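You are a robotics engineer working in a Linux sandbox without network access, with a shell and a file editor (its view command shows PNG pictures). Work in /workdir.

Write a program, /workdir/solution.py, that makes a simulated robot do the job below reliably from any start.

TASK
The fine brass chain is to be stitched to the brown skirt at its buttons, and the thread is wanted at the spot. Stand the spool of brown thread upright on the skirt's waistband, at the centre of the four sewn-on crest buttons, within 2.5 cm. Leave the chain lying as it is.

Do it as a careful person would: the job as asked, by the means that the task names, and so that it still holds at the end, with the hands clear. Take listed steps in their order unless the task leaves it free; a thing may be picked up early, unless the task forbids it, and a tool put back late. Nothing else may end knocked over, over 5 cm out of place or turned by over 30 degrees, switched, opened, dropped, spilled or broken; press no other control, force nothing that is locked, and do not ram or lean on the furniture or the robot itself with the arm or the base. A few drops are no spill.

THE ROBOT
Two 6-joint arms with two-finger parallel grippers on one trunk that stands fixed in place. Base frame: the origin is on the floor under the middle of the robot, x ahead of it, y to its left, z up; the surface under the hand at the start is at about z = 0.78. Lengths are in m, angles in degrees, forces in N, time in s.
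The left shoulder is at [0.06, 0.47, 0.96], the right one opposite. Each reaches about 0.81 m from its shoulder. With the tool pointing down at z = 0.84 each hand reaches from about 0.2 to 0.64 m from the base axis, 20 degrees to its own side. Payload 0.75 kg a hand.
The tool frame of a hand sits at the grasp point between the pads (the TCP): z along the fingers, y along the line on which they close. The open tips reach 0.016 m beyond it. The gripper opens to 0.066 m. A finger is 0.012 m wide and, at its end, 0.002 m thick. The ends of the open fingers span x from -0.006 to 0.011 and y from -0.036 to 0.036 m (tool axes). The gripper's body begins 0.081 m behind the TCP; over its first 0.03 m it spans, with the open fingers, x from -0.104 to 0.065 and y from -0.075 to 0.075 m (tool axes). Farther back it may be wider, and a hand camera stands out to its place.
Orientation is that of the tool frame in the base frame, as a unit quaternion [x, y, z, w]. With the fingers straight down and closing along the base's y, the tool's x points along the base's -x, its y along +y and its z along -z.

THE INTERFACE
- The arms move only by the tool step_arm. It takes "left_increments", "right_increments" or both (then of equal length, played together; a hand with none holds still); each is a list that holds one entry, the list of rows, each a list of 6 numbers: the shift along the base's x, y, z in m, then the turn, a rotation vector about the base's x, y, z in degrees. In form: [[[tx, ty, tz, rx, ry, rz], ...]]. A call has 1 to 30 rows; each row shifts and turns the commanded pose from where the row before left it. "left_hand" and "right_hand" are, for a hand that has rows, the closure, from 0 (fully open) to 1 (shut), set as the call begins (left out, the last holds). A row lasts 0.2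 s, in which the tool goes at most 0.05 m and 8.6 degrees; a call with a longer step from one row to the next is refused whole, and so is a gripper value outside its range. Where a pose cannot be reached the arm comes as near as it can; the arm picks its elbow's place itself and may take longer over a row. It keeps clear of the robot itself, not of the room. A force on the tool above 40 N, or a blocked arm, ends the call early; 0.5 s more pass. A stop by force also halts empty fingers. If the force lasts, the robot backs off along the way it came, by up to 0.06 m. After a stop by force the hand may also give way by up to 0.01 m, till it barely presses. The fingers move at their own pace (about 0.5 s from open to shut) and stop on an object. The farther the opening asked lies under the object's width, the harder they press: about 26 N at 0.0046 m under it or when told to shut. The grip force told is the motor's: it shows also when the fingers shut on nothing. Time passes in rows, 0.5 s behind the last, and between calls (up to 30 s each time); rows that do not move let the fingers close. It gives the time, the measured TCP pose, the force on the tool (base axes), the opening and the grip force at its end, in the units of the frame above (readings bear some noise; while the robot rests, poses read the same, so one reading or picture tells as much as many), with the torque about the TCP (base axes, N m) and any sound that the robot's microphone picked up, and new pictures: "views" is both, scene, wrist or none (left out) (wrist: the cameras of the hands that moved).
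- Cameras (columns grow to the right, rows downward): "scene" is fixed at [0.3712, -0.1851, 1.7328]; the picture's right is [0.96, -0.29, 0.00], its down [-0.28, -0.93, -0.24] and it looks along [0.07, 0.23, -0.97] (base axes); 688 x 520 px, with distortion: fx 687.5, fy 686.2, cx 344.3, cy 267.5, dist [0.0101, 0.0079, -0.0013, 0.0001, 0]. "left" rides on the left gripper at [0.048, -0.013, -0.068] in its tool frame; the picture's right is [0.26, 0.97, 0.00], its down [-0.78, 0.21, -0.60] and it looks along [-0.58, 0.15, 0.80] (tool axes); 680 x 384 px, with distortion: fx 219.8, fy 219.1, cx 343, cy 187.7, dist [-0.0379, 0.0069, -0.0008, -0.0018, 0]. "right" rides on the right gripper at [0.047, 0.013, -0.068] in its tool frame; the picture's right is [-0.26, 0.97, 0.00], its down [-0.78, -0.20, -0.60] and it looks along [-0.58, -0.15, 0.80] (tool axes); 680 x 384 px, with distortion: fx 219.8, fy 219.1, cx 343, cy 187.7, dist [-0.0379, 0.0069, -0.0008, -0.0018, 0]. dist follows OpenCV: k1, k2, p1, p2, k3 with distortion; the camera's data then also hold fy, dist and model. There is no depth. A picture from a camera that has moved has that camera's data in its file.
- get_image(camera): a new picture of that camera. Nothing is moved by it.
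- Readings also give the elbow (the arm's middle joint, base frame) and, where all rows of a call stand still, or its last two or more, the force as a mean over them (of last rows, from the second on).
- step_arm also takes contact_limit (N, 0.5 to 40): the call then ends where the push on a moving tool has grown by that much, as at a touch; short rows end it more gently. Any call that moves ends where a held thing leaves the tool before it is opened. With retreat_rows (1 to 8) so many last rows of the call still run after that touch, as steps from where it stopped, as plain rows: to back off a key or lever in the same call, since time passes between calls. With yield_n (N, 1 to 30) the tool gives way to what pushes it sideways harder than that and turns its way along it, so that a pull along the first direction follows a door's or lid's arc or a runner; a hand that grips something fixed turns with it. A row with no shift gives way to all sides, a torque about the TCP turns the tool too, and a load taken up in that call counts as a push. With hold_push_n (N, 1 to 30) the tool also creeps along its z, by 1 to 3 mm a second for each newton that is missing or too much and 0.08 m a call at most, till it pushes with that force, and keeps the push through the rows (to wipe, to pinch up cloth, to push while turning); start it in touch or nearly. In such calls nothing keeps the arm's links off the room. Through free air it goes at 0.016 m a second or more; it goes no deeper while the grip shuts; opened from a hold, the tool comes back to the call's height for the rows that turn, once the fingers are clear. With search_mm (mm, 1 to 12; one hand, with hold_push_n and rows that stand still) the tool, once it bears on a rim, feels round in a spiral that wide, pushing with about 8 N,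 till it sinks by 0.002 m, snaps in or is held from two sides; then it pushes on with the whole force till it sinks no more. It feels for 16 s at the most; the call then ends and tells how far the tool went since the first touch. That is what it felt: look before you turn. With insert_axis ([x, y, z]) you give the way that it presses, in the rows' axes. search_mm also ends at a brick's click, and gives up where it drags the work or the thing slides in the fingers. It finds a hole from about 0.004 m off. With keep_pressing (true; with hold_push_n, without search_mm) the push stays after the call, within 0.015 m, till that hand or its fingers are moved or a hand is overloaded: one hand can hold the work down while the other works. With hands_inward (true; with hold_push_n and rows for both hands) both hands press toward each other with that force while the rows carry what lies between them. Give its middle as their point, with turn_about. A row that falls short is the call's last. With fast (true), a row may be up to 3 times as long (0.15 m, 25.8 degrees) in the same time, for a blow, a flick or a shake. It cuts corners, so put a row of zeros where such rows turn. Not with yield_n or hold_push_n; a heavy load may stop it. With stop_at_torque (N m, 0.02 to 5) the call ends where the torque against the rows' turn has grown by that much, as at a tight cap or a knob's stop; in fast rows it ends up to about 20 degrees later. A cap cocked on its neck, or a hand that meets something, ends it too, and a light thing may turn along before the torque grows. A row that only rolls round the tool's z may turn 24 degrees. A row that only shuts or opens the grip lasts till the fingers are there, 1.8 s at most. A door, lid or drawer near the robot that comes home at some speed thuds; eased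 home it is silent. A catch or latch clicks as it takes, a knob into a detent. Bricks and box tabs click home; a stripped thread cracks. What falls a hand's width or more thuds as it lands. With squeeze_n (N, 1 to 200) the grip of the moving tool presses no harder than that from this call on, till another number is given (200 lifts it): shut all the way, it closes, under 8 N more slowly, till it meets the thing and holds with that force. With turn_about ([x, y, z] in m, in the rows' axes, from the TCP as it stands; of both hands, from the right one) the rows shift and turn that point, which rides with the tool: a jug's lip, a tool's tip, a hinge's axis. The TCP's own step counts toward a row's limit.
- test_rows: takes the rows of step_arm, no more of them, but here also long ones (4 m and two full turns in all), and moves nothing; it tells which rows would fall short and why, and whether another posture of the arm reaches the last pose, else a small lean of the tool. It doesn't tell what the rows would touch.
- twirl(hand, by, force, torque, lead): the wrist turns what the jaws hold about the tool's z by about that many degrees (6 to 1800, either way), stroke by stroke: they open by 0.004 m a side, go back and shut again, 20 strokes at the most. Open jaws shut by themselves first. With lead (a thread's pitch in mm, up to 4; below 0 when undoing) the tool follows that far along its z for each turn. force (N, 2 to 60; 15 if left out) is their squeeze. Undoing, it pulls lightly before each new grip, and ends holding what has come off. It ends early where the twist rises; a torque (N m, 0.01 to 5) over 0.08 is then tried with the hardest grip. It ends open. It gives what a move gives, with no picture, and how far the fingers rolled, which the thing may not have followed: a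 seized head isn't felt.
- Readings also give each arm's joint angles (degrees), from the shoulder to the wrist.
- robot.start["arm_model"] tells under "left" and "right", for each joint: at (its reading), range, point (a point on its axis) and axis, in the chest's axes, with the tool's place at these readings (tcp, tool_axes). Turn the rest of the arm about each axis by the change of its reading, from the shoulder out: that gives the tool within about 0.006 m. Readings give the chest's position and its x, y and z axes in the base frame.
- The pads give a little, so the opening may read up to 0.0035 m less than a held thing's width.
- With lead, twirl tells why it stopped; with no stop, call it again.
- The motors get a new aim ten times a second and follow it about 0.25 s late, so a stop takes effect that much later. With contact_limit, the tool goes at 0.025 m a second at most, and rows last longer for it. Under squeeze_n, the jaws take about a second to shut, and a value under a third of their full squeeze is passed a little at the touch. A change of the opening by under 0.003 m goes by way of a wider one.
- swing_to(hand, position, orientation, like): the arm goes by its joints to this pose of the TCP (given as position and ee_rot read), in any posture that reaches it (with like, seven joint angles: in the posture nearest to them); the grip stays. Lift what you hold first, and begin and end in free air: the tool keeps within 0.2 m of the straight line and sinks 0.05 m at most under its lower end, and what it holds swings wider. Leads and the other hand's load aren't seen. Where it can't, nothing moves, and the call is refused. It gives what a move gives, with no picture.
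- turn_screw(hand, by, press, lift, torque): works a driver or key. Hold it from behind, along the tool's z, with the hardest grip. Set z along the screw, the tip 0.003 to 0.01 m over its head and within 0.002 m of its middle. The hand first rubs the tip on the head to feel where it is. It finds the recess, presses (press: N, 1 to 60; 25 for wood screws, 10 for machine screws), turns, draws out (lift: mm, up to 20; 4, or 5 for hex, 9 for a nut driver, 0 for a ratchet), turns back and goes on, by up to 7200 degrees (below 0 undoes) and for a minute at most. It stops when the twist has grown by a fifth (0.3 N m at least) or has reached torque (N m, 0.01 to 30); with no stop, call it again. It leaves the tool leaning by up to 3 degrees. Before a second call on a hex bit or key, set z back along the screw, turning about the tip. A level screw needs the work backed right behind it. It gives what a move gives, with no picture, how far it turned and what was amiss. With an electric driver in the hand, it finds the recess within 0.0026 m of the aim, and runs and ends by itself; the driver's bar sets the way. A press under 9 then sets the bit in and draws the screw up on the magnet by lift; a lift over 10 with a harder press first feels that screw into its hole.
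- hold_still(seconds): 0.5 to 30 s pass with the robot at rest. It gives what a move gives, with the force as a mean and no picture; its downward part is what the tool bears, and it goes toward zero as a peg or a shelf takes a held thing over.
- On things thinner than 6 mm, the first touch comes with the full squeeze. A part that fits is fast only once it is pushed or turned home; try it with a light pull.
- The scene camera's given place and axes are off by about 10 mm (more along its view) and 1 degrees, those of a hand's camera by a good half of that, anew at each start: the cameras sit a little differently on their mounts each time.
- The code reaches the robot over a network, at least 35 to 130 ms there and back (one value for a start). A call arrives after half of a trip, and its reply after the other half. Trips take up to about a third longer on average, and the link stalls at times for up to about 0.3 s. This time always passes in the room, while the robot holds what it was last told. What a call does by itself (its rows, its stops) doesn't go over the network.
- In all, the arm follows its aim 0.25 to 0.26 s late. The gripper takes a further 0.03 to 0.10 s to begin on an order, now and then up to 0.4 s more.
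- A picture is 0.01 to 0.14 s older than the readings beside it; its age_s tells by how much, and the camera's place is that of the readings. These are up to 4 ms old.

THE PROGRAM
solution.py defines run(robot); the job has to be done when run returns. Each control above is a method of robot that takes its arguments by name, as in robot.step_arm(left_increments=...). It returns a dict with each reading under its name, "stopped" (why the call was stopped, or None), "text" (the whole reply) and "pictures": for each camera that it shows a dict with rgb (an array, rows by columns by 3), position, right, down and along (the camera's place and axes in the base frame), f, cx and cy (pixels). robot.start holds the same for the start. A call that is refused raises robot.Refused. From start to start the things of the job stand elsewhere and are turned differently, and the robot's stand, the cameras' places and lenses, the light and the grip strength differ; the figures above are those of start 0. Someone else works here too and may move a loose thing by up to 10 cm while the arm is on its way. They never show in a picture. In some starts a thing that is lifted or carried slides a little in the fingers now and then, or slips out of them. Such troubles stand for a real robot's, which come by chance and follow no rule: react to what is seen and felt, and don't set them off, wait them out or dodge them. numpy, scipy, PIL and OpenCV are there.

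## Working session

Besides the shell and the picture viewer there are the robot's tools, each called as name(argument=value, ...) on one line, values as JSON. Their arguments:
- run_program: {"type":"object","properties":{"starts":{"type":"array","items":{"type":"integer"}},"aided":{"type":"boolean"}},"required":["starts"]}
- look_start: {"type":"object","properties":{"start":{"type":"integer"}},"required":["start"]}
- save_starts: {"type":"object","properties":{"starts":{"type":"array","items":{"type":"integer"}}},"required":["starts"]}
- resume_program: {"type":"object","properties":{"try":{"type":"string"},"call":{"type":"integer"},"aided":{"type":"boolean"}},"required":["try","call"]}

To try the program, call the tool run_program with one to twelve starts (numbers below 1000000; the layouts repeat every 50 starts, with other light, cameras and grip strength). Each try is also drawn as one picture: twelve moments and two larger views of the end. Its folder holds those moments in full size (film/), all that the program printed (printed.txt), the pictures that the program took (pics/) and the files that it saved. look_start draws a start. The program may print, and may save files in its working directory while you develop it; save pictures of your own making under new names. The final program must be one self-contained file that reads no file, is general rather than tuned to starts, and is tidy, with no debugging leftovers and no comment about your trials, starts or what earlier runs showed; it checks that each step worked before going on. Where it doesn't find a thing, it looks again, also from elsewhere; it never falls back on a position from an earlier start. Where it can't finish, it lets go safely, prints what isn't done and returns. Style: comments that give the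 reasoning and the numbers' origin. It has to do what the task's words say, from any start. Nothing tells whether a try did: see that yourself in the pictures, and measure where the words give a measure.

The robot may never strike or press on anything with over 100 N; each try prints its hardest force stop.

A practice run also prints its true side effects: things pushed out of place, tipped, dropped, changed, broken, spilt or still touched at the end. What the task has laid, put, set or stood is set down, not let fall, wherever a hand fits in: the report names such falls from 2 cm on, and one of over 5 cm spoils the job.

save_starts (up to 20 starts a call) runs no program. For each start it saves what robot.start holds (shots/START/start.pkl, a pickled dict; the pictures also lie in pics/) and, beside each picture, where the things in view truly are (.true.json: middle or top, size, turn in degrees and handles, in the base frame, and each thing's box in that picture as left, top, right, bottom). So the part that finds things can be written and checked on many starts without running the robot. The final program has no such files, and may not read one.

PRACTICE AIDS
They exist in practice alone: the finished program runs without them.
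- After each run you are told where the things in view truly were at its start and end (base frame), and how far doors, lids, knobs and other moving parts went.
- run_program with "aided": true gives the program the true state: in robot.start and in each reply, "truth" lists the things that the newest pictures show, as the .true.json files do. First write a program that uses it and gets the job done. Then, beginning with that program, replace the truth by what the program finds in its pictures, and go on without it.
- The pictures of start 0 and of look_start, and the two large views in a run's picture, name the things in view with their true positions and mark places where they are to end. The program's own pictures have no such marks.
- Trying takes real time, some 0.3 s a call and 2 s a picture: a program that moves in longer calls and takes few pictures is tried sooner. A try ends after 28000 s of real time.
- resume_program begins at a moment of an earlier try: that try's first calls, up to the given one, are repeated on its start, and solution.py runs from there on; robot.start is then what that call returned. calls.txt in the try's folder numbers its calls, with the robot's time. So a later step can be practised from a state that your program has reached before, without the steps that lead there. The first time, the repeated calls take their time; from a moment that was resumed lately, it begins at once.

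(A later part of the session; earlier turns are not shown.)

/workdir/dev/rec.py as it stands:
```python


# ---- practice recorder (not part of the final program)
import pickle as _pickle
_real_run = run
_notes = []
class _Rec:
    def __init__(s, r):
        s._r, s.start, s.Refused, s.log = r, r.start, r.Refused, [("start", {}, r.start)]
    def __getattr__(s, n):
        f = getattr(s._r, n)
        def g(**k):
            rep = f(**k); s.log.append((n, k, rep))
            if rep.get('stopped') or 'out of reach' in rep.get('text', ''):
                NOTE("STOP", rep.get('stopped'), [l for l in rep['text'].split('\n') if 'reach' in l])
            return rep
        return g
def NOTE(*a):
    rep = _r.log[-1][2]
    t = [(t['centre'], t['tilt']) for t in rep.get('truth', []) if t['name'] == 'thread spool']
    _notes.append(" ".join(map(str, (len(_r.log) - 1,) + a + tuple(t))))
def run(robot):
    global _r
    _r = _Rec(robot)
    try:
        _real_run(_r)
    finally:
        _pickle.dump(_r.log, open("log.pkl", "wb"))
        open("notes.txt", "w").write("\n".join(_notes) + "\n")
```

```bash
cd /workdir/dev; wc -l vis.py act.py rec.py; cat vis.py
```

```text
  391 vis.py
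  472 act.py
   29 rec.py
  892 total
import itertools
from collections import namedtuple

import cv2
import numpy as np
from scipy.ndimage import map_coordinates, maximum_filter
from scipy.optimize import least_squares
from scipy.spatial.transform import Rotation as Rot

UP = np.array([0.0, 0.0, 1.0])
TABLE_Z = 0.78
BAND_Z = 0.784

FLANGE_R, FLANGE_IN, HALF = 0.014, 0.0178, 0.0213
THREAD_R, THREAD_HALF, HOLE_R = 0.0123, 0.0148, 0.0024
BUTTON_R, BUTTON_Z = 0.0105, 0.788


def unit(v):
    v = np.asarray(v, float)
    return v / np.linalg.norm(v, axis=-1, keepdims=True)


def grid(*ranges):
    return np.stack(np.meshgrid(*ranges, indexing="ij"), -1).reshape(-1, len(ranges))


def span(half, step):
    n = int(round(half / step))
    return np.arange(-n, n + 1) * step


def sample(image, px):
    count = px[..., 0].size
    rows = np.resize(px.astype(np.float32), (count // 512 + 1, 512, 2))
    values = cv2.remap(image, rows, None, cv2.INTER_LINEAR, borderMode=cv2.BORDER_REPLICATE)
    return values.reshape((-1,) + image.shape[2:])[:count].reshape(px.shape[:-1] + image.shape[2:])


class View:
    def __init__(self, picture, offset=np.zeros(3)):
        self.rgb = np.asarray(picture["rgb"], np.float32)
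        self.axes = Rot.from_matrix([picture[k] for k in ("right", "down", "along")]).as_matrix()
        self.origin = np.array(picture["position"], float) + offset
        self.focal = np.array([picture["f"], picture.get("fy", picture["f"])])
        self.middle = np.array([picture["cx"], picture["cy"]])
        self.dist = np.array(picture.get("dist", np.zeros(5)), float)
        smooth = cv2.GaussianBlur(self.rgb, (0, 0), 0.6)
        self.tones = np.sqrt(smooth / 255)
        self.white = np.sqrt(smooth[..., 1:].mean(2) / 255)
        r, g, b = np.log(smooth + 8).transpose(2, 0, 1)
        self.brass = cv2.GaussianBlur(g - (r + b) / 2, (0, 0), 0.6)

    def project(self, points):
        q = (np.asarray(points, float) - self.origin) @ self.axes.T
        depth = np.maximum(q[..., 2], 1e-4)
        x, y = np.clip(q[..., 0] / depth, -3, 3), np.clip(q[..., 1] / depth, -3, 3)
        k1, k2, p1, p2, k3 = self.dist
        r2 = x * x + y * y
        radial = 1 + r2 * (k1 + r2 * (k2 + r2 * k3))
        return np.stack([x * radial + 2 * p1 * x * y + p2 * (r2 + 2 * x * x),
                         y * radial + p1 * (r2 + 2 * y * y) + 2 * p2 * x * y], -1) * self.focal + self.middle

    def rays(self, px):
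        flat = ((px - self.middle) / self.focal).reshape(-1, 1, 2)
        xy = cv2.undistortPoints(flat, np.eye(3), self.dist).reshape(px.shape)
        return unit(np.concatenate([xy, np.ones(px.shape[:-1] + (1,))], -1) @ self.axes)

    def shows(self, px, margin=4):
        return np.all((px > margin) & (px < np.array(self.rgb.shape[1::-1]) - 1 - margin), -1)

    def scale(self, point):
        return self.focal[0] / max((point - self.origin) @ self.axes[2], 0.02)

    def normals(self, points, tangents):
        d = unit(self.project(points + 1e-4 * tangents) - self.project(points))
        return np.stack([d[:, 1], -d[:, 0]], 1)


def edge_profile(image, px, normals, reach):
    steps = span(reach + 1, 0.5)
    profile = sample(image, px[:, None] + steps[None, :, None] * normals[:, None])
    return profile[:, 4:] - profile[:, :-4]


def nearest_edge(rise, reach):
    steps = span(reach + 1, 0.5)[2:-2]
    k = np.argmax(rise * np.exp(-0.5 * (steps / (1.2 * reach)) ** 2), 1).clip(1, len(steps) - 2)
    a, b, c = (rise[np.arange(len(rise)), k + j] for j in (-1, 0, 1))
    fraction = np.clip(0.5 * (a - c) / np.minimum(a - 2 * b + c, -1e-6), -1, 1)
    return steps[k] + 0.5 * fraction, b


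def find_edges(image, px, normals, reach):
    return nearest_edge(edge_profile(image, px, normals, reach), reach)


def spool_contrast(change, rim):
    lighter = change[..., 1:].mean(-1)
    paler = change[..., 2] - change[..., 0]
    return np.where(rim, np.maximum(np.maximum(lighter, paler), -0.5 * lighter), lighter)


def soften(misses, scale):
    return np.sign(misses) * scale * np.sqrt(np.log1p((misses / scale) ** 2))


def NOTE(*a):
    pass


# ---- fingers
def finger_outline(opening):
    t = np.linspace(0.1, 0.9, 8)[:, None]
    points, tangents = [], []
    for side in (-1, 1):
        y = opening / 2
        corners = np.array([[0.0134, y + 0.0106, -0.004], [0.0093, y + 0.002, 0.016], [0.0093, y, 0.016],
                            [-0.0003, y, 0.016], [-0.0042, y, -0.004]]) * [1, side, 1]
        for a, b in (corners[:2], corners[2:4], corners[3:]):
            points.append(a + (b - a) * t)
            tangents.append(np.tile(-side * unit(b - a), (len(t), 1)))
    return np.concatenate(points), np.concatenate(tangents)


def camera_offset(view, tcp, rot, opening):
    points, tangents = finger_outline(opening)
    points, tangents = tcp + rot.apply(points), rot.apply(tangents)
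    normals = view.normals(points, tangents)
    offsets = grid(span(0.018, 0.001), span(0.016, 0.001), span(0.02, 0.002))
    px = view.project(points - rot.apply(offsets)[:, None])
    beside, on = sample(view.white, px + 3 * normals), sample(view.white, px - 3 * normals)
    offset = offsets[np.argmax((np.minimum(beside - on, 0.2) - 0.5 * on).mean(1))]
    for reach in (5, 3, 2):
        px = view.project(points - rot.apply(offset))
        shift, rise = find_edges(view.white, px, normals, reach)
        weight = np.clip(rise / 0.1, 0, 1)
        offset = least_squares(
            lambda o: (((view.project(points - rot.apply(o)) - px) * normals).sum(1) - shift) * weight,
            offset, loss="soft_l1", f_scale=0.5, x_scale=1e-3).x
    return offset, np.mean((abs(shift) < 1.5) & (rise > 0.04))


# ---- spool
GROUND, FLANGE, THREAD, HOLE = range(4)
Spool = namedtuple("Spool", "centre axis match")
LIGHTNESS = np.array([1, 2, 0, 0])


def spool_axes(view, centre, axis):
    side = unit(np.cross(view.origin - centre, axis) + 1e-9)
    return np.array([side, np.cross(axis, side), axis])


def parts_seen(view, centre, axis, px):
    axes = spool_axes(view, centre, axis)
    eye, rays = axes @ (view.origin - centre), view.rays(px) @ axes.T + 1e-12
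    a, b = (rays[:, :2] ** 2).sum(1), rays[:, :2] @ eye[:2]
    first = np.full(len(px), np.inf)
    for radius, low, high in ((THREAD_R, -HALF, HALF), (FLANGE_R, FLANGE_IN, HALF), (FLANGE_R, -HALF, -FLANGE_IN)):
        square = b * b - a * (eye[:2] @ eye[:2] - radius ** 2)
        root = np.sqrt(np.maximum(square, 0))
        ends = (np.array([[low], [high]]) - eye[2]) / rays[:, 2]
        enter, leave = np.maximum((-b - root) / a, ends.min(0)), np.minimum((-b + root) / a, ends.max(0))
        first = np.where((square > 0) & (enter < leave), np.minimum(first, enter), first)
    missed = np.isinf(first)
    hit = eye + rays * np.where(missed, 0, first)[:, None]
    hole = (np.hypot(hit[:, 0], hit[:, 1]) < HOLE_R) & (hit[:, 2] * axis[2] > 0.9 * HALF)
    return np.select([missed, abs(hit[:, 2]) < THREAD_HALF, hole], [GROUND, THREAD, HOLE], FLANGE)


def spool_outline(view, centre, axis):
    axes = spool_axes(view, centre, axis)
    points, tangents = [], []
    for radius, z, count in ((FLANGE_R, HALF, 36), (FLANGE_R, FLANGE_IN, 36),
                             (THREAD_R, THREAD_HALF, 36), (HOLE_R, HALF, 12)):
        a = (np.arange(count) + 0.5) * 2 * np.pi / count
        for end in (-z, z):
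            points.append(np.stack([radius * np.cos(a), radius * np.sin(a), np.full(count, end)], 1))
            tangents.append(np.stack([-np.sin(a), np.cos(a), np.zeros(count)], 1))
    off_axis = axes[1] @ (view.origin - centre)
    if off_axis > THREAD_R:
        a, count = np.arcsin(THREAD_R / off_axis), max(2, int(14 * unit(view.origin - centre) @ axes[1]))
        for side in (-1, 1):
            points.append(grid([side * THREAD_R * np.cos(a)], [THREAD_R * np.sin(a)],
                               np.linspace(-THREAD_HALF, THREAD_HALF, count + 2)[1:-1]))
            tangents.append(np.tile(UP, (count, 1)))
    points = np.concatenate(points) @ axes
    px, normals = view.project(centre + points), view.normals(centre + points, np.concatenate(tangents) @ axes)
    probes = px + np.array([-1.0, -0.1, 0.1, 1.0])[:, None, None] * normals
    light = LIGHTNESS[parts_seen(view, centre, axis, probes.reshape(-1, 2))].reshape(4, -1)
    keep = (light[0] == light[1]) & (light[1] != light[2]) & (light[2] == light[3])
    rim = light[1] + light[2] == LIGHTNESS[GROUND] + LIGHTNESS[FLANGE]
    return points[keep], px[keep], (normals * np.sign(light[2] - light[1])[:, None])[keep], rim[keep]


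def outline_scores(view, centres, axis):
    scores = np.full(len(centres), -1.0)
    at, away = view.project(centres), np.linalg.norm(centres - view.origin, axis=1)
    cells = np.floor(np.c_[unit(centres - view.origin) / 0.15, np.log(away) / 0.3]).astype(int) @ 64 ** np.arange(4)
    shown = view.shows(at)
    for cell in np.unique(cells[shown]):
        group = np.flatnonzero(shown & (cells == cell))
        middle = centres[group].mean(0)
        _, px, normals, rim = spool_outline(view, middle, axis)
        if len(px) < 12:
            continue
        zoom = np.linalg.norm(middle - view.origin) / away[group]
        px = at[group, None] + zoom[:, None, None] * (px - view.project(middle))
        width = max(1.2, 0.0018 * view.scale(middle)) * normals
        change = sample(view.tones, px + width) - sample(view.tones, px - width)
        scores[group] = np.clip(spool_contrast(change, rim), -0.15, 0.2).mean(1) / 0.2
    return scores


def fit_spool(view, centre, axis, tilt_sd, range_sd):
    centre0, axis0, sight = centre, axis, unit(centre - view.origin)
    wide = max(2.0, 0.0022 * view.scale(centre))
    for reach in (wide, wide, (wide + 2) / 2, 2.0, None):
        points, px, normals, rim = spool_outline(view, centre, axis)
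        shown = view.shows(px)
        if shown.sum() < max(12, 0.7 * len(px)):
            return None
        points, px, normals, rim = points[shown], px[shown], normals[shown], rim[shown]
        change = edge_profile(view.tones, px, normals, reach or 2.0)
        shift, rise = nearest_edge(spool_contrast(change, rim[:, None]), reach or 2.0)
        if reach is None:
            break
        weight, across = np.clip(rise / 0.08, 0, 1), spool_axes(view, centre, axis)[:2]

        def misfit(x):
            turn, moved = Rot.from_rotvec(x[3:] @ across), centre + x[:3]
            edges = (((view.project(moved + turn.apply(points)) - px) * normals).sum(1) - shift) * weight
            return np.r_[soften(edges, reach / 3), 2 * (turn.apply(axis) - axis0) / tilt_sd, 2 * (moved - centre0) @ sight / range_sd]

        x = least_squares(misfit, np.zeros(5), x_scale=[1e-3] * 3 + [0.05] * 2, max_nfev=15).x
        centre, axis = centre + x[:3], Rot.from_rotvec(x[3:] @ across).apply(axis)
    return Spool(centre, axis, np.mean((abs(shift) < 1) & (rise > 0.04)))


def shows_hole(view, spool):
    axes = spool_axes(view, spool.centre, spool.axis)
    end = spool.centre + HALF * spool.axis * np.sign(spool.axis @ (view.origin - spool.centre))
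    disc = grid(span(0.01, 0.001), span(0.01, 0.001))
    white, radius = sample(view.white, view.project(end + disc @ axes[:2])), np.linalg.norm(disc, axis=1)
    return white[radius < 0.004].min() < 0.85 * np.median(white[(radius > 0.005) & (radius < 0.01)])


def has_spool_colours(view, spool):
    px = spool_outline(view, spool.centre, spool.axis)[1]
    px = grid(*(np.linspace(low, high, 40) for low, high in zip(px.min(0), px.max(0))))
    part = parts_seen(view, spool.centre, spool.axis, px)
    white, brass = sample(view.white, px), sample(view.brass, px)
    flange, thread = part == FLANGE, part == THREAD
    light, close = np.percentile(white[flange], 90), np.linalg.norm(spool.centre - view.origin) < 0.25
    share = thread.sum() / (part != GROUND).sum()
    if light < (0.25 if close else 0.65) or share > 0.15 and np.median(white[thread]) > 0.85 * light:
        return False
    if share > 0.4:
        return np.median(brass[thread]) < np.median(brass[flange]) - 0.03
    return close or shows_hole(view, spool)


def find_spool(view, centres, axes, tilt_sd, range_sd, least_match, tries=8):
    scores = np.array([outline_scores(view, centres, axis) for axis in axes])
    which, scores = scores.argmax(0), scores.max(0)
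    fits = []
    for _ in range(tries):
        k = np.argmax(scores)
        if scores[k] < 0.1:
            break
        fits.append(fit_spool(view, centres[k], axes[which[k]], tilt_sd, range_sd))
        scores[np.linalg.norm(centres - centres[k], axis=1) < 0.006] = -1
    fits = [f for f in fits if f and f.match >= least_match and has_spool_colours(view, f)]
    return max(fits, key=lambda f: f.match, default=None)


def spool_near(view, expected, axes, within, least_match):
    sight = unit(expected - view.origin)
    side = spool_axes(view, expected, UP)[0]
    box = grid(span(within, 0.002), span(within, 0.002), span(within, 0.005))
    return find_spool(view, expected + box @ [side, np.cross(sight, side), sight], axes, 0.1, 0.02, least_match, 5)


def level_axes(headings):
    return [np.array([np.cos(a), np.sin(a), 0.0]) for a in np.radians(headings)]


def table_places(step):
    return grid(np.arange(0.18, 0.85, step), np.arange(-0.55, 0.55, step), [TABLE_Z + 0.002])


def changed_places(view, earlier):
    change = np.linalg.norm(cv2.GaussianBlur(view.tones - earlier.tones, (0, 0), 2), axis=2)
    places = table_places(0.002)
    px = view.project(places + FLANGE_R * UP)
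    return places[view.shows(px) & (sample(cv2.dilate(change, np.ones((9, 9))), px) > 0.12)]


def spool_on_table(view, places, tilt_sd, range_sd, least_match, lying_too=True):
    if not len(places):
        return None
    fits = [find_spool(view, places + HALF * UP, [UP], tilt_sd, range_sd, least_match, 12)]
    if lying_too:
        fits.append(find_spool(view, places + FLANGE_R * UP, level_axes(range(0, 180, 15)), 0.15, range_sd, least_match, 12))
    NOTE("table", len(places), [f and (f.centre.round(3), f.axis.round(2), round(f.match, 2)) for f in fits])
    return max(filter(None, fits), key=lambda f: f.match, default=None)


# ---- buttons
def button_candidates(view, low, high, z=BUTTON_Z, count=14):
    xs, ys = np.arange(low[0], high[0], 0.001), np.arange(low[1], high[1], 0.001)
    plane = grid(xs, ys, [z])
    px = view.project(plane).reshape(len(xs), len(ys), 2)
    brass, shown = sample(view.brass, px), view.shows(px)
    offsets = grid(span(20, 1), span(20, 1)).reshape(41, 41, 2)
    radius, angle = np.linalg.norm(offsets, axis=2), np.arctan2(offsets[..., 1], offsets[..., 0])
    sector = np.floor((angle + np.pi) / (np.pi / 4)).astype(int) % 8

    def mean_over(mask):
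        return cv2.filter2D(brass, -1, (mask / mask.sum()).astype(np.float32))

    steps = np.sort([mean_over((radius > 3) & (radius < 9.5) & (sector == k))
                     - mean_over((radius > 12) & (radius < 16) & (sector == k)) for k in range(8)], 0)
    score = np.where(shown, steps[:6].mean(0), -1)
    peaks = np.flatnonzero((score == maximum_filter(score, 17)) & (score > 0.03))
    peaks = peaks[np.argsort(-score.flat[peaks])[:count]]
    return plane[peaks], score.flat[peaks]


def find_buttons(view):
    places, scores = button_candidates(view, (0.3, -0.55), (0.95, 0.45))
    best, best_score = None, 0.05
    for four in map(list, itertools.combinations(range(len(places)), 4)):
        middle = places[four].mean(0)
        corners = places[four] - middle
        corners = corners[np.argsort(np.arctan2(corners[:, 1], corners[:, 0]))]
        radii = np.linalg.norm(corners, axis=1)
        if (scores[four].min() > best_score and 0.02 < radii.min() and radii.max() < min(0.09, 1.25 * radii.min())
                and np.linalg.norm(corners[0] + corners[2]) < 0.012):
            best, best_score = middle + corners, scores[four].min()
    return best


def refind_buttons(view, buttons, expected, within, least_seen):
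    corners = buttons - buttons.mean(0)

    def rims(radius, count):
        a = np.arange(count) * 2 * np.pi / count
        ring = np.stack([np.cos(a), np.sin(a), 0 * a], 1)
        return (corners[:, None] + radius * ring).reshape(-1, 3), np.tile(np.cross(UP, ring), (4, 1))

    middles = expected + grid(span(within, 0.004), span(within, 0.004), span(0.012, 0.004))
    best_score = -np.inf
    for tip in grid(span(4, 4), span(4, 4), span(5, 5)):
        trial = Rot.from_rotvec(tip, degrees=True)
        on, beside = (view.project(middles[:, None] + trial.apply(rims(r, 8)[0])) for r in (0.006, 0.015))
        step = np.clip(sample(view.brass, on) - sample(view.brass, beside), -0.1, 0.12) * view.shows(on)
        scores = step.mean(1)
        if scores.max() > best_score:
            best_score, middle, turn = scores.max(), middles[np.argmax(scores)], trial

    points, tangents = rims(BUTTON_R, 24)
    for reach in (10, 7, 4, 3, None):
        px = view.project(middle + turn.apply(points))
        normals = view.normals(middle + turn.apply(points), turn.apply(tangents))
        inward = view.project(middle + turn.apply(np.repeat(corners, 24, 0))) - px
        normals *= np.sign((normals * inward).sum(1))[:, None]
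        shift, rise = find_edges(view.brass, px, normals, reach or 3)
        weight = np.clip(rise / 0.06, 0, 1) * view.shows(px)
        if reach is None:
            break

        def misfit(x):
            tipped = Rot.from_rotvec(x[3:]) * turn
            edges = (((view.project(middle + x[:3] + tipped.apply(points)) - px) * normals).sum(1) - shift) * weight
            return np.r_[soften(edges, reach / 3), 2 * tipped.as_rotvec() / 0.06]

        x = least_squares(misfit, np.zeros(6), x_scale=[1e-3] * 3 + [0.02] * 3, max_nfev=15).x
        middle, turn = middle + x[:3], Rot.from_rotvec(x[3:]) * turn
    matches = ((abs(shift) < 2) & (weight > 0.5)).reshape(4, 24).mean(1)
    NOTE("buttons", matches.round(2), round(best_score, 3))
    return (middle, turn) if (matches > 0.4).sum() >= least_seen else None


def standing_spot(view, buttons):
    middle = buttons.mean(0)
    across = unit(np.linalg.svd(buttons - middle)[2][1] * [1, 1, 0])
    strip = grid(np.arange(0.08, 0.14, 0.004), span(0.03, 0.004)) @ [across, np.cross(UP, across)]
    beyond, before = (np.median(sample(view.brass, view.project(middle + s * strip))) for s in (1, -1))
    return np.sign(before - beyond) * 0.006 * across
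```

```bash
cd /workdir/dev; sed -n 1,420p act.py
```

```text
# ---- arms
SHOULDER = {"left": np.array([0.06, 0.47, 0.96]), "right": np.array([0.06, -0.47, 0.96])}
SIDE = {"left": 1, "right": -1}
UPPER_ARM, FOREARM, HAND = 0.306, 0.300, 0.200
BODY = grid([-0.104, 0.065], [-0.075, 0.075], [-0.081, -0.111])
DECK_X, DECK_Z = 0.18, 0.835
GRIP_POINT = np.array([0.0045, 0.0, 0.005])
LEAN, CARRY_GAP, TRAVEL_Z = 45, 0.03, 0.97


class Trouble(Exception):
    pass


class OutOfReach(Trouble):
    pass


def leaning(heading, lean):
    return Rot.from_euler("ZY", [heading, 180 - lean], degrees=True)


def heading_of(rot):
    return bearing(rot.apply([0, 1, 0])) - 90


def lean_of(rot):
    along = rot_about(UP, -heading_of(rot)).apply(rot.apply(UP))
    return np.degrees(np.arctan2(along[0], -along[2]))


def rot_about(axis, angle):
    return Rot.from_rotvec(angle * axis, degrees=True)


def line_to(side, point):
    return bearing(point - SHOULDER[side])


def bearing(v):
    return np.degrees(np.arctan2(v[1], v[0]))


def wrap(angle):
    return (angle + 180) % 360 - 180


def angle_between(a, b):
    return np.degrees(np.arccos(np.clip(unit(a) @ unit(b), -1, 1)))


def level(v):
    return v * [1, 1, 0]


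def easy_heading(side, point):
    out = level(point - SHOULDER[side])
    return bearing(out) - SIDE[side] * np.interp(np.linalg.norm(out), [0.62, 0.68], [25, 0])


def can_take(side, tcp, rot, most_reach=0.597):
    along = rot.apply(UP)
    to_wrist = tcp - HAND * along - SHOULDER[side]
    reach, line = np.linalg.norm(to_wrist), unit(to_wrist)
    if not 0.12 < reach < most_reach:
        return False
    foot = (reach ** 2 + UPPER_ARM ** 2 - FOREARM ** 2) / (2 * reach)
    elbow = foot * line + np.sqrt(UPPER_ARM ** 2 - foot ** 2) * unit(UP - line[2] * line)
    body = tcp + rot.apply(BODY)
    floor = np.where(body[:, 0] < DECK_X + 0.015, DECK_Z + 0.015, TABLE_Z + 0.008)
    forearm, aside = unit(to_wrist - elbow), unit(np.cross(UP, line))
    bent = abs(along @ aside) > 0.17 or np.cross(forearm, along) @ aside > 0.14
    return bent and angle_between(forearm, along) < 103 and np.all(body[:, 2] > floor)


class Arm:
    def __init__(self, robot, side):
        self.robot, self.side = robot, side
        self.camera_offset, self.shut, self.parked = None, False, False
        self.read(robot.start)
        self.aim, self.aim_rot = self.tcp, self.rot

    def read(self, reply):
        self.tcp = np.array(reply[self.side + "_position"])
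        self.rot = Rot.from_quat(reply[self.side + "_ee_rot"])
        self.opening = reply[self.side + "_grip_width"]

    def step(self, rows, **options):
        reply = self.robot.step_arm(**{self.side + "_increments": [np.asarray(rows, float).tolist()]}, **options)
        self.read(reply)
        if reply["stopped"] or self.side + " hand out of reach" in reply["text"]:
            self.aim, self.aim_rot = self.tcp, self.rot
            if reply["stopped"]:
                raise Trouble(f"the {self.side} arm was stopped: {reply['stopped']}")
            raise OutOfReach(f"the {self.side} arm fell short of its pose")
        return reply

    def follow(self, poses, speed=0.15, turn_speed=30):
        rows, aim, aim_rot = [], self.aim, self.aim_rot
        for point, rot in poses:
            leg = np.r_[point - aim, (rot * aim_rot.inv()).as_rotvec(degrees=True)]
            seconds = max(np.linalg.norm(leg[:3]) / speed, np.linalg.norm(leg[3:]) / turn_speed)
            count = max(1, int(np.ceil(seconds / 0.2)))
            rows += [leg / count] * count
            aim, aim_rot = point, rot
        self.parked = False
        for first in range(0, len(rows), 30):
            self.step(rows[first:first + 30])
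        self.aim, self.aim_rot = aim, aim_rot

    def shift(self, by, turn=Rot.identity(), speed=0.06):
        self.follow([(self.aim + by, turn * self.aim_rot)], speed, 20)

    def rise(self, by):
        height = self.tcp[2] + by
        for _ in range(3):
            if self.tcp[2] < height - 0.003:
                self.shift((height - self.tcp[2]) * UP)

    def glide(self, point, rot_at, legs=1):
        first, way, height = self.aim, level(point - self.tcp), self.tcp[2]
        legs = max(legs, int(np.linalg.norm(way) / 0.1) + 1)
        for leg in range(legs):
            sink, poses = self.aim[2] - height - (self.aim[2] - self.tcp[2]) / 2, []
            for part in (0.25, 0.5, 0.75, 1):
                share = (leg + part) / legs
                aim = level(first + share * way) + (self.aim[2] - part * sink) * UP
                poses.append((aim, rot_at(share, aim)))
            self.follow(poses, speed=0.13)
            NOTE("leg", self.tcp, round(self.tcp[2] - height, 3))

    def carry(self, point):
        rot, heading = self.aim_rot, heading_of(self.aim_rot)
        askew = wrap(heading - easy_heading(self.side, self.aim))
        self.glide(point, lambda share, aim: rot_about(UP, easy_heading(self.side, aim) + (1 - share) * askew - heading) * rot)

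    def swing(self, point, off_line, lean):
        first = np.array([wrap(heading_of(self.aim_rot) - line_to(self.side, self.aim)), lean_of(self.aim_rot)])
        change = np.array([off_line, lean]) - first
        self.glide(point, lambda share, aim: leaning(*(first + share * change + [line_to(self.side, aim), 0])),
                   int(np.linalg.norm(change) / 30) + 1)

    def grip(self, closure):
        self.shut = closure == 1
        self.step(np.zeros((2, 6)), squeeze_n=20, **{self.side + "_hand": closure})

    def holding(self):
        return self.shut and self.opening > 0.015

    def look(self):
        picture = self.step(np.zeros((1, 6)), views="wrist")["pictures"][self.side]
        return View(picture, self.rot.apply(np.zeros(3) if self.camera_offset is None else self.camera_offset))

    def station(self, point, z=TRAVEL_Z):
        return level(SHOULDER[self.side]) + 0.45 * unit(level(point - SHOULDER[self.side])) + z * UP

    def stand_hand_up(self):
        self.follow([(self.aim + max(0.0, 0.88 - self.aim[2]) * UP, self.aim_rot),
                     (self.station(self.aim), leaning(heading_of(self.aim_rot), 0))])

    def turn_to(self, point, heading):
        straight = bearing(point - SHOULDER[self.side])
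        first, last = wrap(heading_of(self.aim_rot) - straight), wrap(heading - straight)
        self.follow([(self.aim + (point - self.aim) * s, leaning(straight + first + (last - first) * s, 0))
                     for s in (0.5, 1)], turn_speed=35)

    def park(self):
        if not self.parked:
            if self.aim[2] < TRAVEL_Z - 0.02 or angle_between(self.aim_rot.apply(UP), -UP) > 10:
                self.stand_hand_up()
            self.turn_to(np.array([0.3, 0.3 * SIDE[self.side], 1.03]), 0)
            self.parked = True

    def calibrate(self):
        for away in (0.0, 0.03, -0.06):
            if self.camera_offset is not None:
                return
            if away:
                self.shift(np.array([away, 0, 0]))
            view = self.look()
            offset, match = camera_offset(view, self.tcp, self.rot, self.opening)
            NOTE("calib", self.side, offset.round(4), match)
            if match > 0.7:
                self.camera_offset = offset
        if self.camera_offset is None:
            raise Trouble(f"the {self.side} camera does not show the fingertips")


def stands(spool):
    return abs(spool.axis[2]) > 0.9


def lowest(spool):
    upright = abs(spool.axis[2])
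    return spool.centre[2] - HALF * upright - FLANGE_R * np.sqrt(max(0.0, 1 - upright ** 2))


def grip_tcp(spool, rot, back=0.0):
    return spool.centre + (0.004 if stands(spool) else 0.003) * UP - rot.apply(GRIP_POINT + back * UP)


def can_pick(side, spool, rot, most_reach=0.597):
    return all(can_take(side, grip_tcp(spool, rot, back), rot, most_reach) for back in (0.0, 0.04, 0.11))


def handover(side):
    return np.array([0.36, 0.1 * SIDE[side], TABLE_Z + HALF])


class Job:
    def __init__(self, robot):
        self.robot = robot
        self.arms = {side: Arm(robot, side) for side in SIDE}
        self.buttons = self.spot = None
        self.in_hand = self.first = self.top = None

    # -- looking
    def scene(self):
        return View(self.robot.get_image(camera="scene")["pictures"]["scene"])

    def note_buttons(self, view):
        buttons = find_buttons(view)
        if buttons is not None:
            self.buttons, self.spot = buttons, standing_spot(view, buttons)
        return buttons is not None

    def spool_in_scene(self, view):
        if self.first is None:
            spool = spool_on_table(view, table_places(0.002), 0.02, 0.003, 0.66, False)
            self.first = spool and (view, spool)
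            return spool
        earlier, at_first = self.first
        places = np.r_[changed_places(view, earlier), at_first.centre - HALF * UP + grid(span(0.004, 0.002), span(0.004, 0.002), [0])]
        return spool_on_table(view, places, 0.02, 0.003, 0.5)

    def survey(self):
        for arm in self.arms.values():
            arm.park()
        view = self.scene()
        self.note_buttons(view)
        spool = self.spool_in_scene(view)
        for side, x, y in (("right", 0.33, -0.08), ("right", 0.5, -0.15), ("right", 0.4, -0.33), ("left", 0.4, 0.17)):
            if spool is not None and self.buttons is not None:
                return spool
            arm = self.arms[side]
            arm.calibrate()
            arm.turn_to(np.array([x, y, 0.95]), 0)
            view = arm.look()
            places = table_places(0.003)
            places = places[np.linalg.norm(places - view.origin, axis=1) < 0.4]
            spool = spool or spool_on_table(view, places, 0.08, 0.02, 0.66)
            if self.buttons is None:
                self.note_buttons(view)
            arm.park()
        if spool is None or self.buttons is None:
            raise Trouble("the spool is not to be seen" if spool is None else "the buttons are not to be seen")
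        return spool

    def held_spool(self, arm, view):
        if not arm.holding():
            raise Trouble("the spool has left the fingers")
        centre, axis = arm.tcp + arm.rot.apply(self.in_hand.centre), arm.rot.apply(self.in_hand.axis)
        spool = spool_near(view, centre, [axis], 0.008, 0.4)
        if spool is None:
            swung = [Rot.from_rotvec(a * arm.rot.apply([0, 1, 0]), degrees=True).apply(axis) for a in span(48, 12)]
            spool = spool_near(view, centre, swung, 0.02, 0.3)
        if spool is None:
            raise Trouble("the spool is not recognised between the fingers")
        self.note_in_hand(arm, spool)
        NOTE("held", self.in_hand.centre.round(4), self.in_hand.axis.round(2), round(spool.match, 2), arm.opening)
        return spool

    def note_in_hand(self, arm, spool):
        self.in_hand = Spool(arm.rot.inv().apply(spool.centre - arm.tcp), arm.rot.inv().apply(spool.axis), spool.match)

    # -- handling
    def pick_up(self, arm, spool, heading, lean):
        arm.calibrate()
        rot = leaning(heading, lean)
        look = grip_tcp(spool, rot, 0.11)
        arm.turn_to(arm.station(look), heading)
        arm.follow([(look + 0.04 * UP, rot), (look, rot)])
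        for back, within in [(0.04, 0.055), (0.0, 0.025)] + [(0.0, 0.012)] * 5:
            spool = spool_near(arm.look(), spool.centre, [spool.axis], within, 0.45)
            if spool is None:
                raise Trouble("the spool is no longer where it was seen")
            miss = grip_tcp(spool, arm.rot, back) - arm.tcp
            NOTE("pick", spool.centre.round(3), spool.axis.round(2), round(spool.match, 2), "miss", (arm.rot.inv().apply(miss) * 1e3).round(1))
            if np.linalg.norm(miss) < 0.0035:
                break
            if not can_take(arm.side, grip_tcp(spool, rot), rot):
                raise OutOfReach(f"the spool is out of the {arm.side} hand's reach")
            arm.shift(miss)
        if np.linalg.norm(miss) > 0.007:
            raise Trouble("the fingers did not come to rest around the spool")
        self.note_in_hand(arm, spool)
        arm.grip(1)
        if not arm.holding():
            raise Trouble("the fingers shut on nothing")
        arm.rise(CARRY_GAP)
        return self.held_spool(arm, arm.look())

    def righting_turn(self, arm, spool, up, tcp):
        whole = Rot.align_vectors([up], [spool.axis * np.sign(spool.axis @ up)])[0].as_rotvec()
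        share = next((s for s in (1, 0.8, 0.6, 0.4, 0.2)
                      if can_take(arm.side, tcp, Rot.from_rotvec(s * whole) * arm.rot)), 0)
        tilt = np.degrees(np.linalg.norm(whole))
        return Rot.from_rotvec(whole * (share if tilt > 6 else 0)), tilt * (1 - share)

    def set_down(self, arm, gap):
        floor = arm.tcp[2] - gap
        if gap > 0.012:
            arm.shift((0.008 - gap) * UP, speed=0.04)
        heights = [arm.tcp[2]]
        for _ in range(20):
            arm.shift(-0.003 * UP)
            heights.append(arm.tcp[2])
            steps = 2 if arm.tcp[2] < floor + 0.008 else 5
            if len(heights) > steps and heights[-1 - steps] - heights[-1] < 0.001 * steps:
                break
        else:
            raise Trouble("the spool did not touch down")
        NOTE("down", ((np.array(heights) - floor) * 1e3).round(1))
        arm.shift(0.005 * UP)
        arm.grip(0.2 if arm.opening < 0.035 else 0.0)
        self.withdraw(arm)

    def withdraw(self, arm):
        arm.rise(0.045)
        arm.grip(0.0)

    def set_on_table(self, arm):
        axis = arm.rot.apply(self.in_hand.axis)
        self.set_down(arm, lowest(Spool(arm.tcp + arm.rot.apply(self.in_hand.centre), axis, 0)) - TABLE_Z)

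    def stand_at_handover(self, arm):
        arm.carry(handover(arm.side))
        spool = self.held_spool(arm, arm.look())
        turn, _ = self.righting_turn(arm, spool, UP, arm.tcp - (lowest(spool) - TABLE_Z) * UP)
        arm.shift(np.zeros(3), turn)
        self.set_on_table(arm)

    # -- the three things that can be done with the spool
    def sight_buttons(self, arm, middle):
        ahead = unit(level(middle - SHOULDER[arm.side]))
        for short, aside in ((0.03, 0), (0.005, 0), (0.03, 0.025), (0.03, -0.025), (0.065, 0)):
            arm.carry(middle - short * ahead + aside * np.cross(UP, ahead))
            view = arm.look()
            seen = refind_buttons(view, self.buttons, middle, 0.052, 3)
            if seen is not None:
                return view, seen
        raise Trouble("the hand's camera does not show the buttons")

    def bring_over_spot(self, arm, middle):
        view, (middle, band) = self.sight_buttons(arm, middle)
        for _ in range(7):
            spool, up = self.held_spool(arm, view), band.apply(UP)
            target = middle + band.apply(self.spot) + (BAND_Z - BUTTON_Z + HALF) * up
            turn, tilt_left = self.righting_turn(arm, spool, up, arm.tcp + target - spool.centre)
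            if tilt_left > 15:
                raise Trouble("the spool has swung too far in the grip")
            miss = target - arm.tcp - turn.apply(spool.centre - arm.tcp)
            gap = -miss @ up
            off = np.linalg.norm(miss + gap * up)
            NOTE("place", (miss * 1e3).round(1), "turn", turn.as_rotvec(degrees=True).round(1), "band", band.as_rotvec(degrees=True).round(1), round(tilt_left, 1))
            if gap < 0.022 and off < 0.004 and turn.magnitude() == 0:
                break
            hover = 0.026 if off > 0.012 or turn.magnitude() > 0 else 0.014
            before = arm.tcp
            if gap < hover - 0.012:
                arm.rise(hover - gap)
            move = miss + hover * up - (arm.tcp - before)
            if off > 0.012:
                move -= (arm.aim[2] - arm.tcp[2]) / 2 * UP
            arm.shift(move, turn, speed=0.05)
            view = arm.look()
            middle, band = refind_buttons(view, self.buttons, middle, 0.016, 2) or (middle, band)
        else:
            if off > 0.01:
                raise Trouble("the hand does not settle over the centre of the buttons")
            gap = hover
        return gap

    def place_on_band(self, spool):
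        arm = self.arms["right"]
        taken = self.pick_up(arm, spool, easy_heading("right", spool.centre), LEAN)
        bias = level(taken.centre - spool.centre)
        self.note_buttons(self.scene())
        try:
            gap = self.bring_over_spot(arm, self.buttons.mean(0) + bias * (np.linalg.norm(bias) < 0.04))
        except Trouble:
            if arm.holding():
                self.stand_at_handover(arm)
            raise
        self.set_down(arm, gap)

    def bring_within_reach(self, spool):
        for side in sorted(SIDE, key=lambda s: np.linalg.norm(spool.centre - SHOULDER[s])):
            for lean in (45, 25, 0):
                heading = easy_heading(side, spool.centre)
                if can_pick(side, spool, leaning(heading, lean), 0.57):
                    arm = self.arms[side]
                    self.pick_up(arm, spool, heading, lean)
                    return self.stand_at_handover(arm)
        raise Trouble("neither hand reaches the spool")

    def stand_up(self, spool):
        options = []
        for side, quarter, askew in itertools.product(SIDE, range(4), (0, -9, 9, -18, 18)):
            heading, by_ends = bearing(spool.axis) + 90 * quarter + askew, quarter % 2 == 1
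            from_foot = self.top is not None and self.top @ level_axes([heading])[0] > 0.5
            for lean in (0, 25, LEAN) if by_ends else (LEAN,):
                if abs(wrap(heading - line_to(side, spool.centre))) < 115 and can_pick(side, spool, leaning(heading, lean), 0.585):
                    cost = (100 * by_ends + 200 * from_foot + abs(askew) + 0.1 * lean
                            + 40 * np.linalg.norm(spool.centre - SHOULDER[side]))
                    options.append((cost, side, heading, lean, by_ends))
        if not options:
            raise Trouble("neither hand reaches the lying spool")
```

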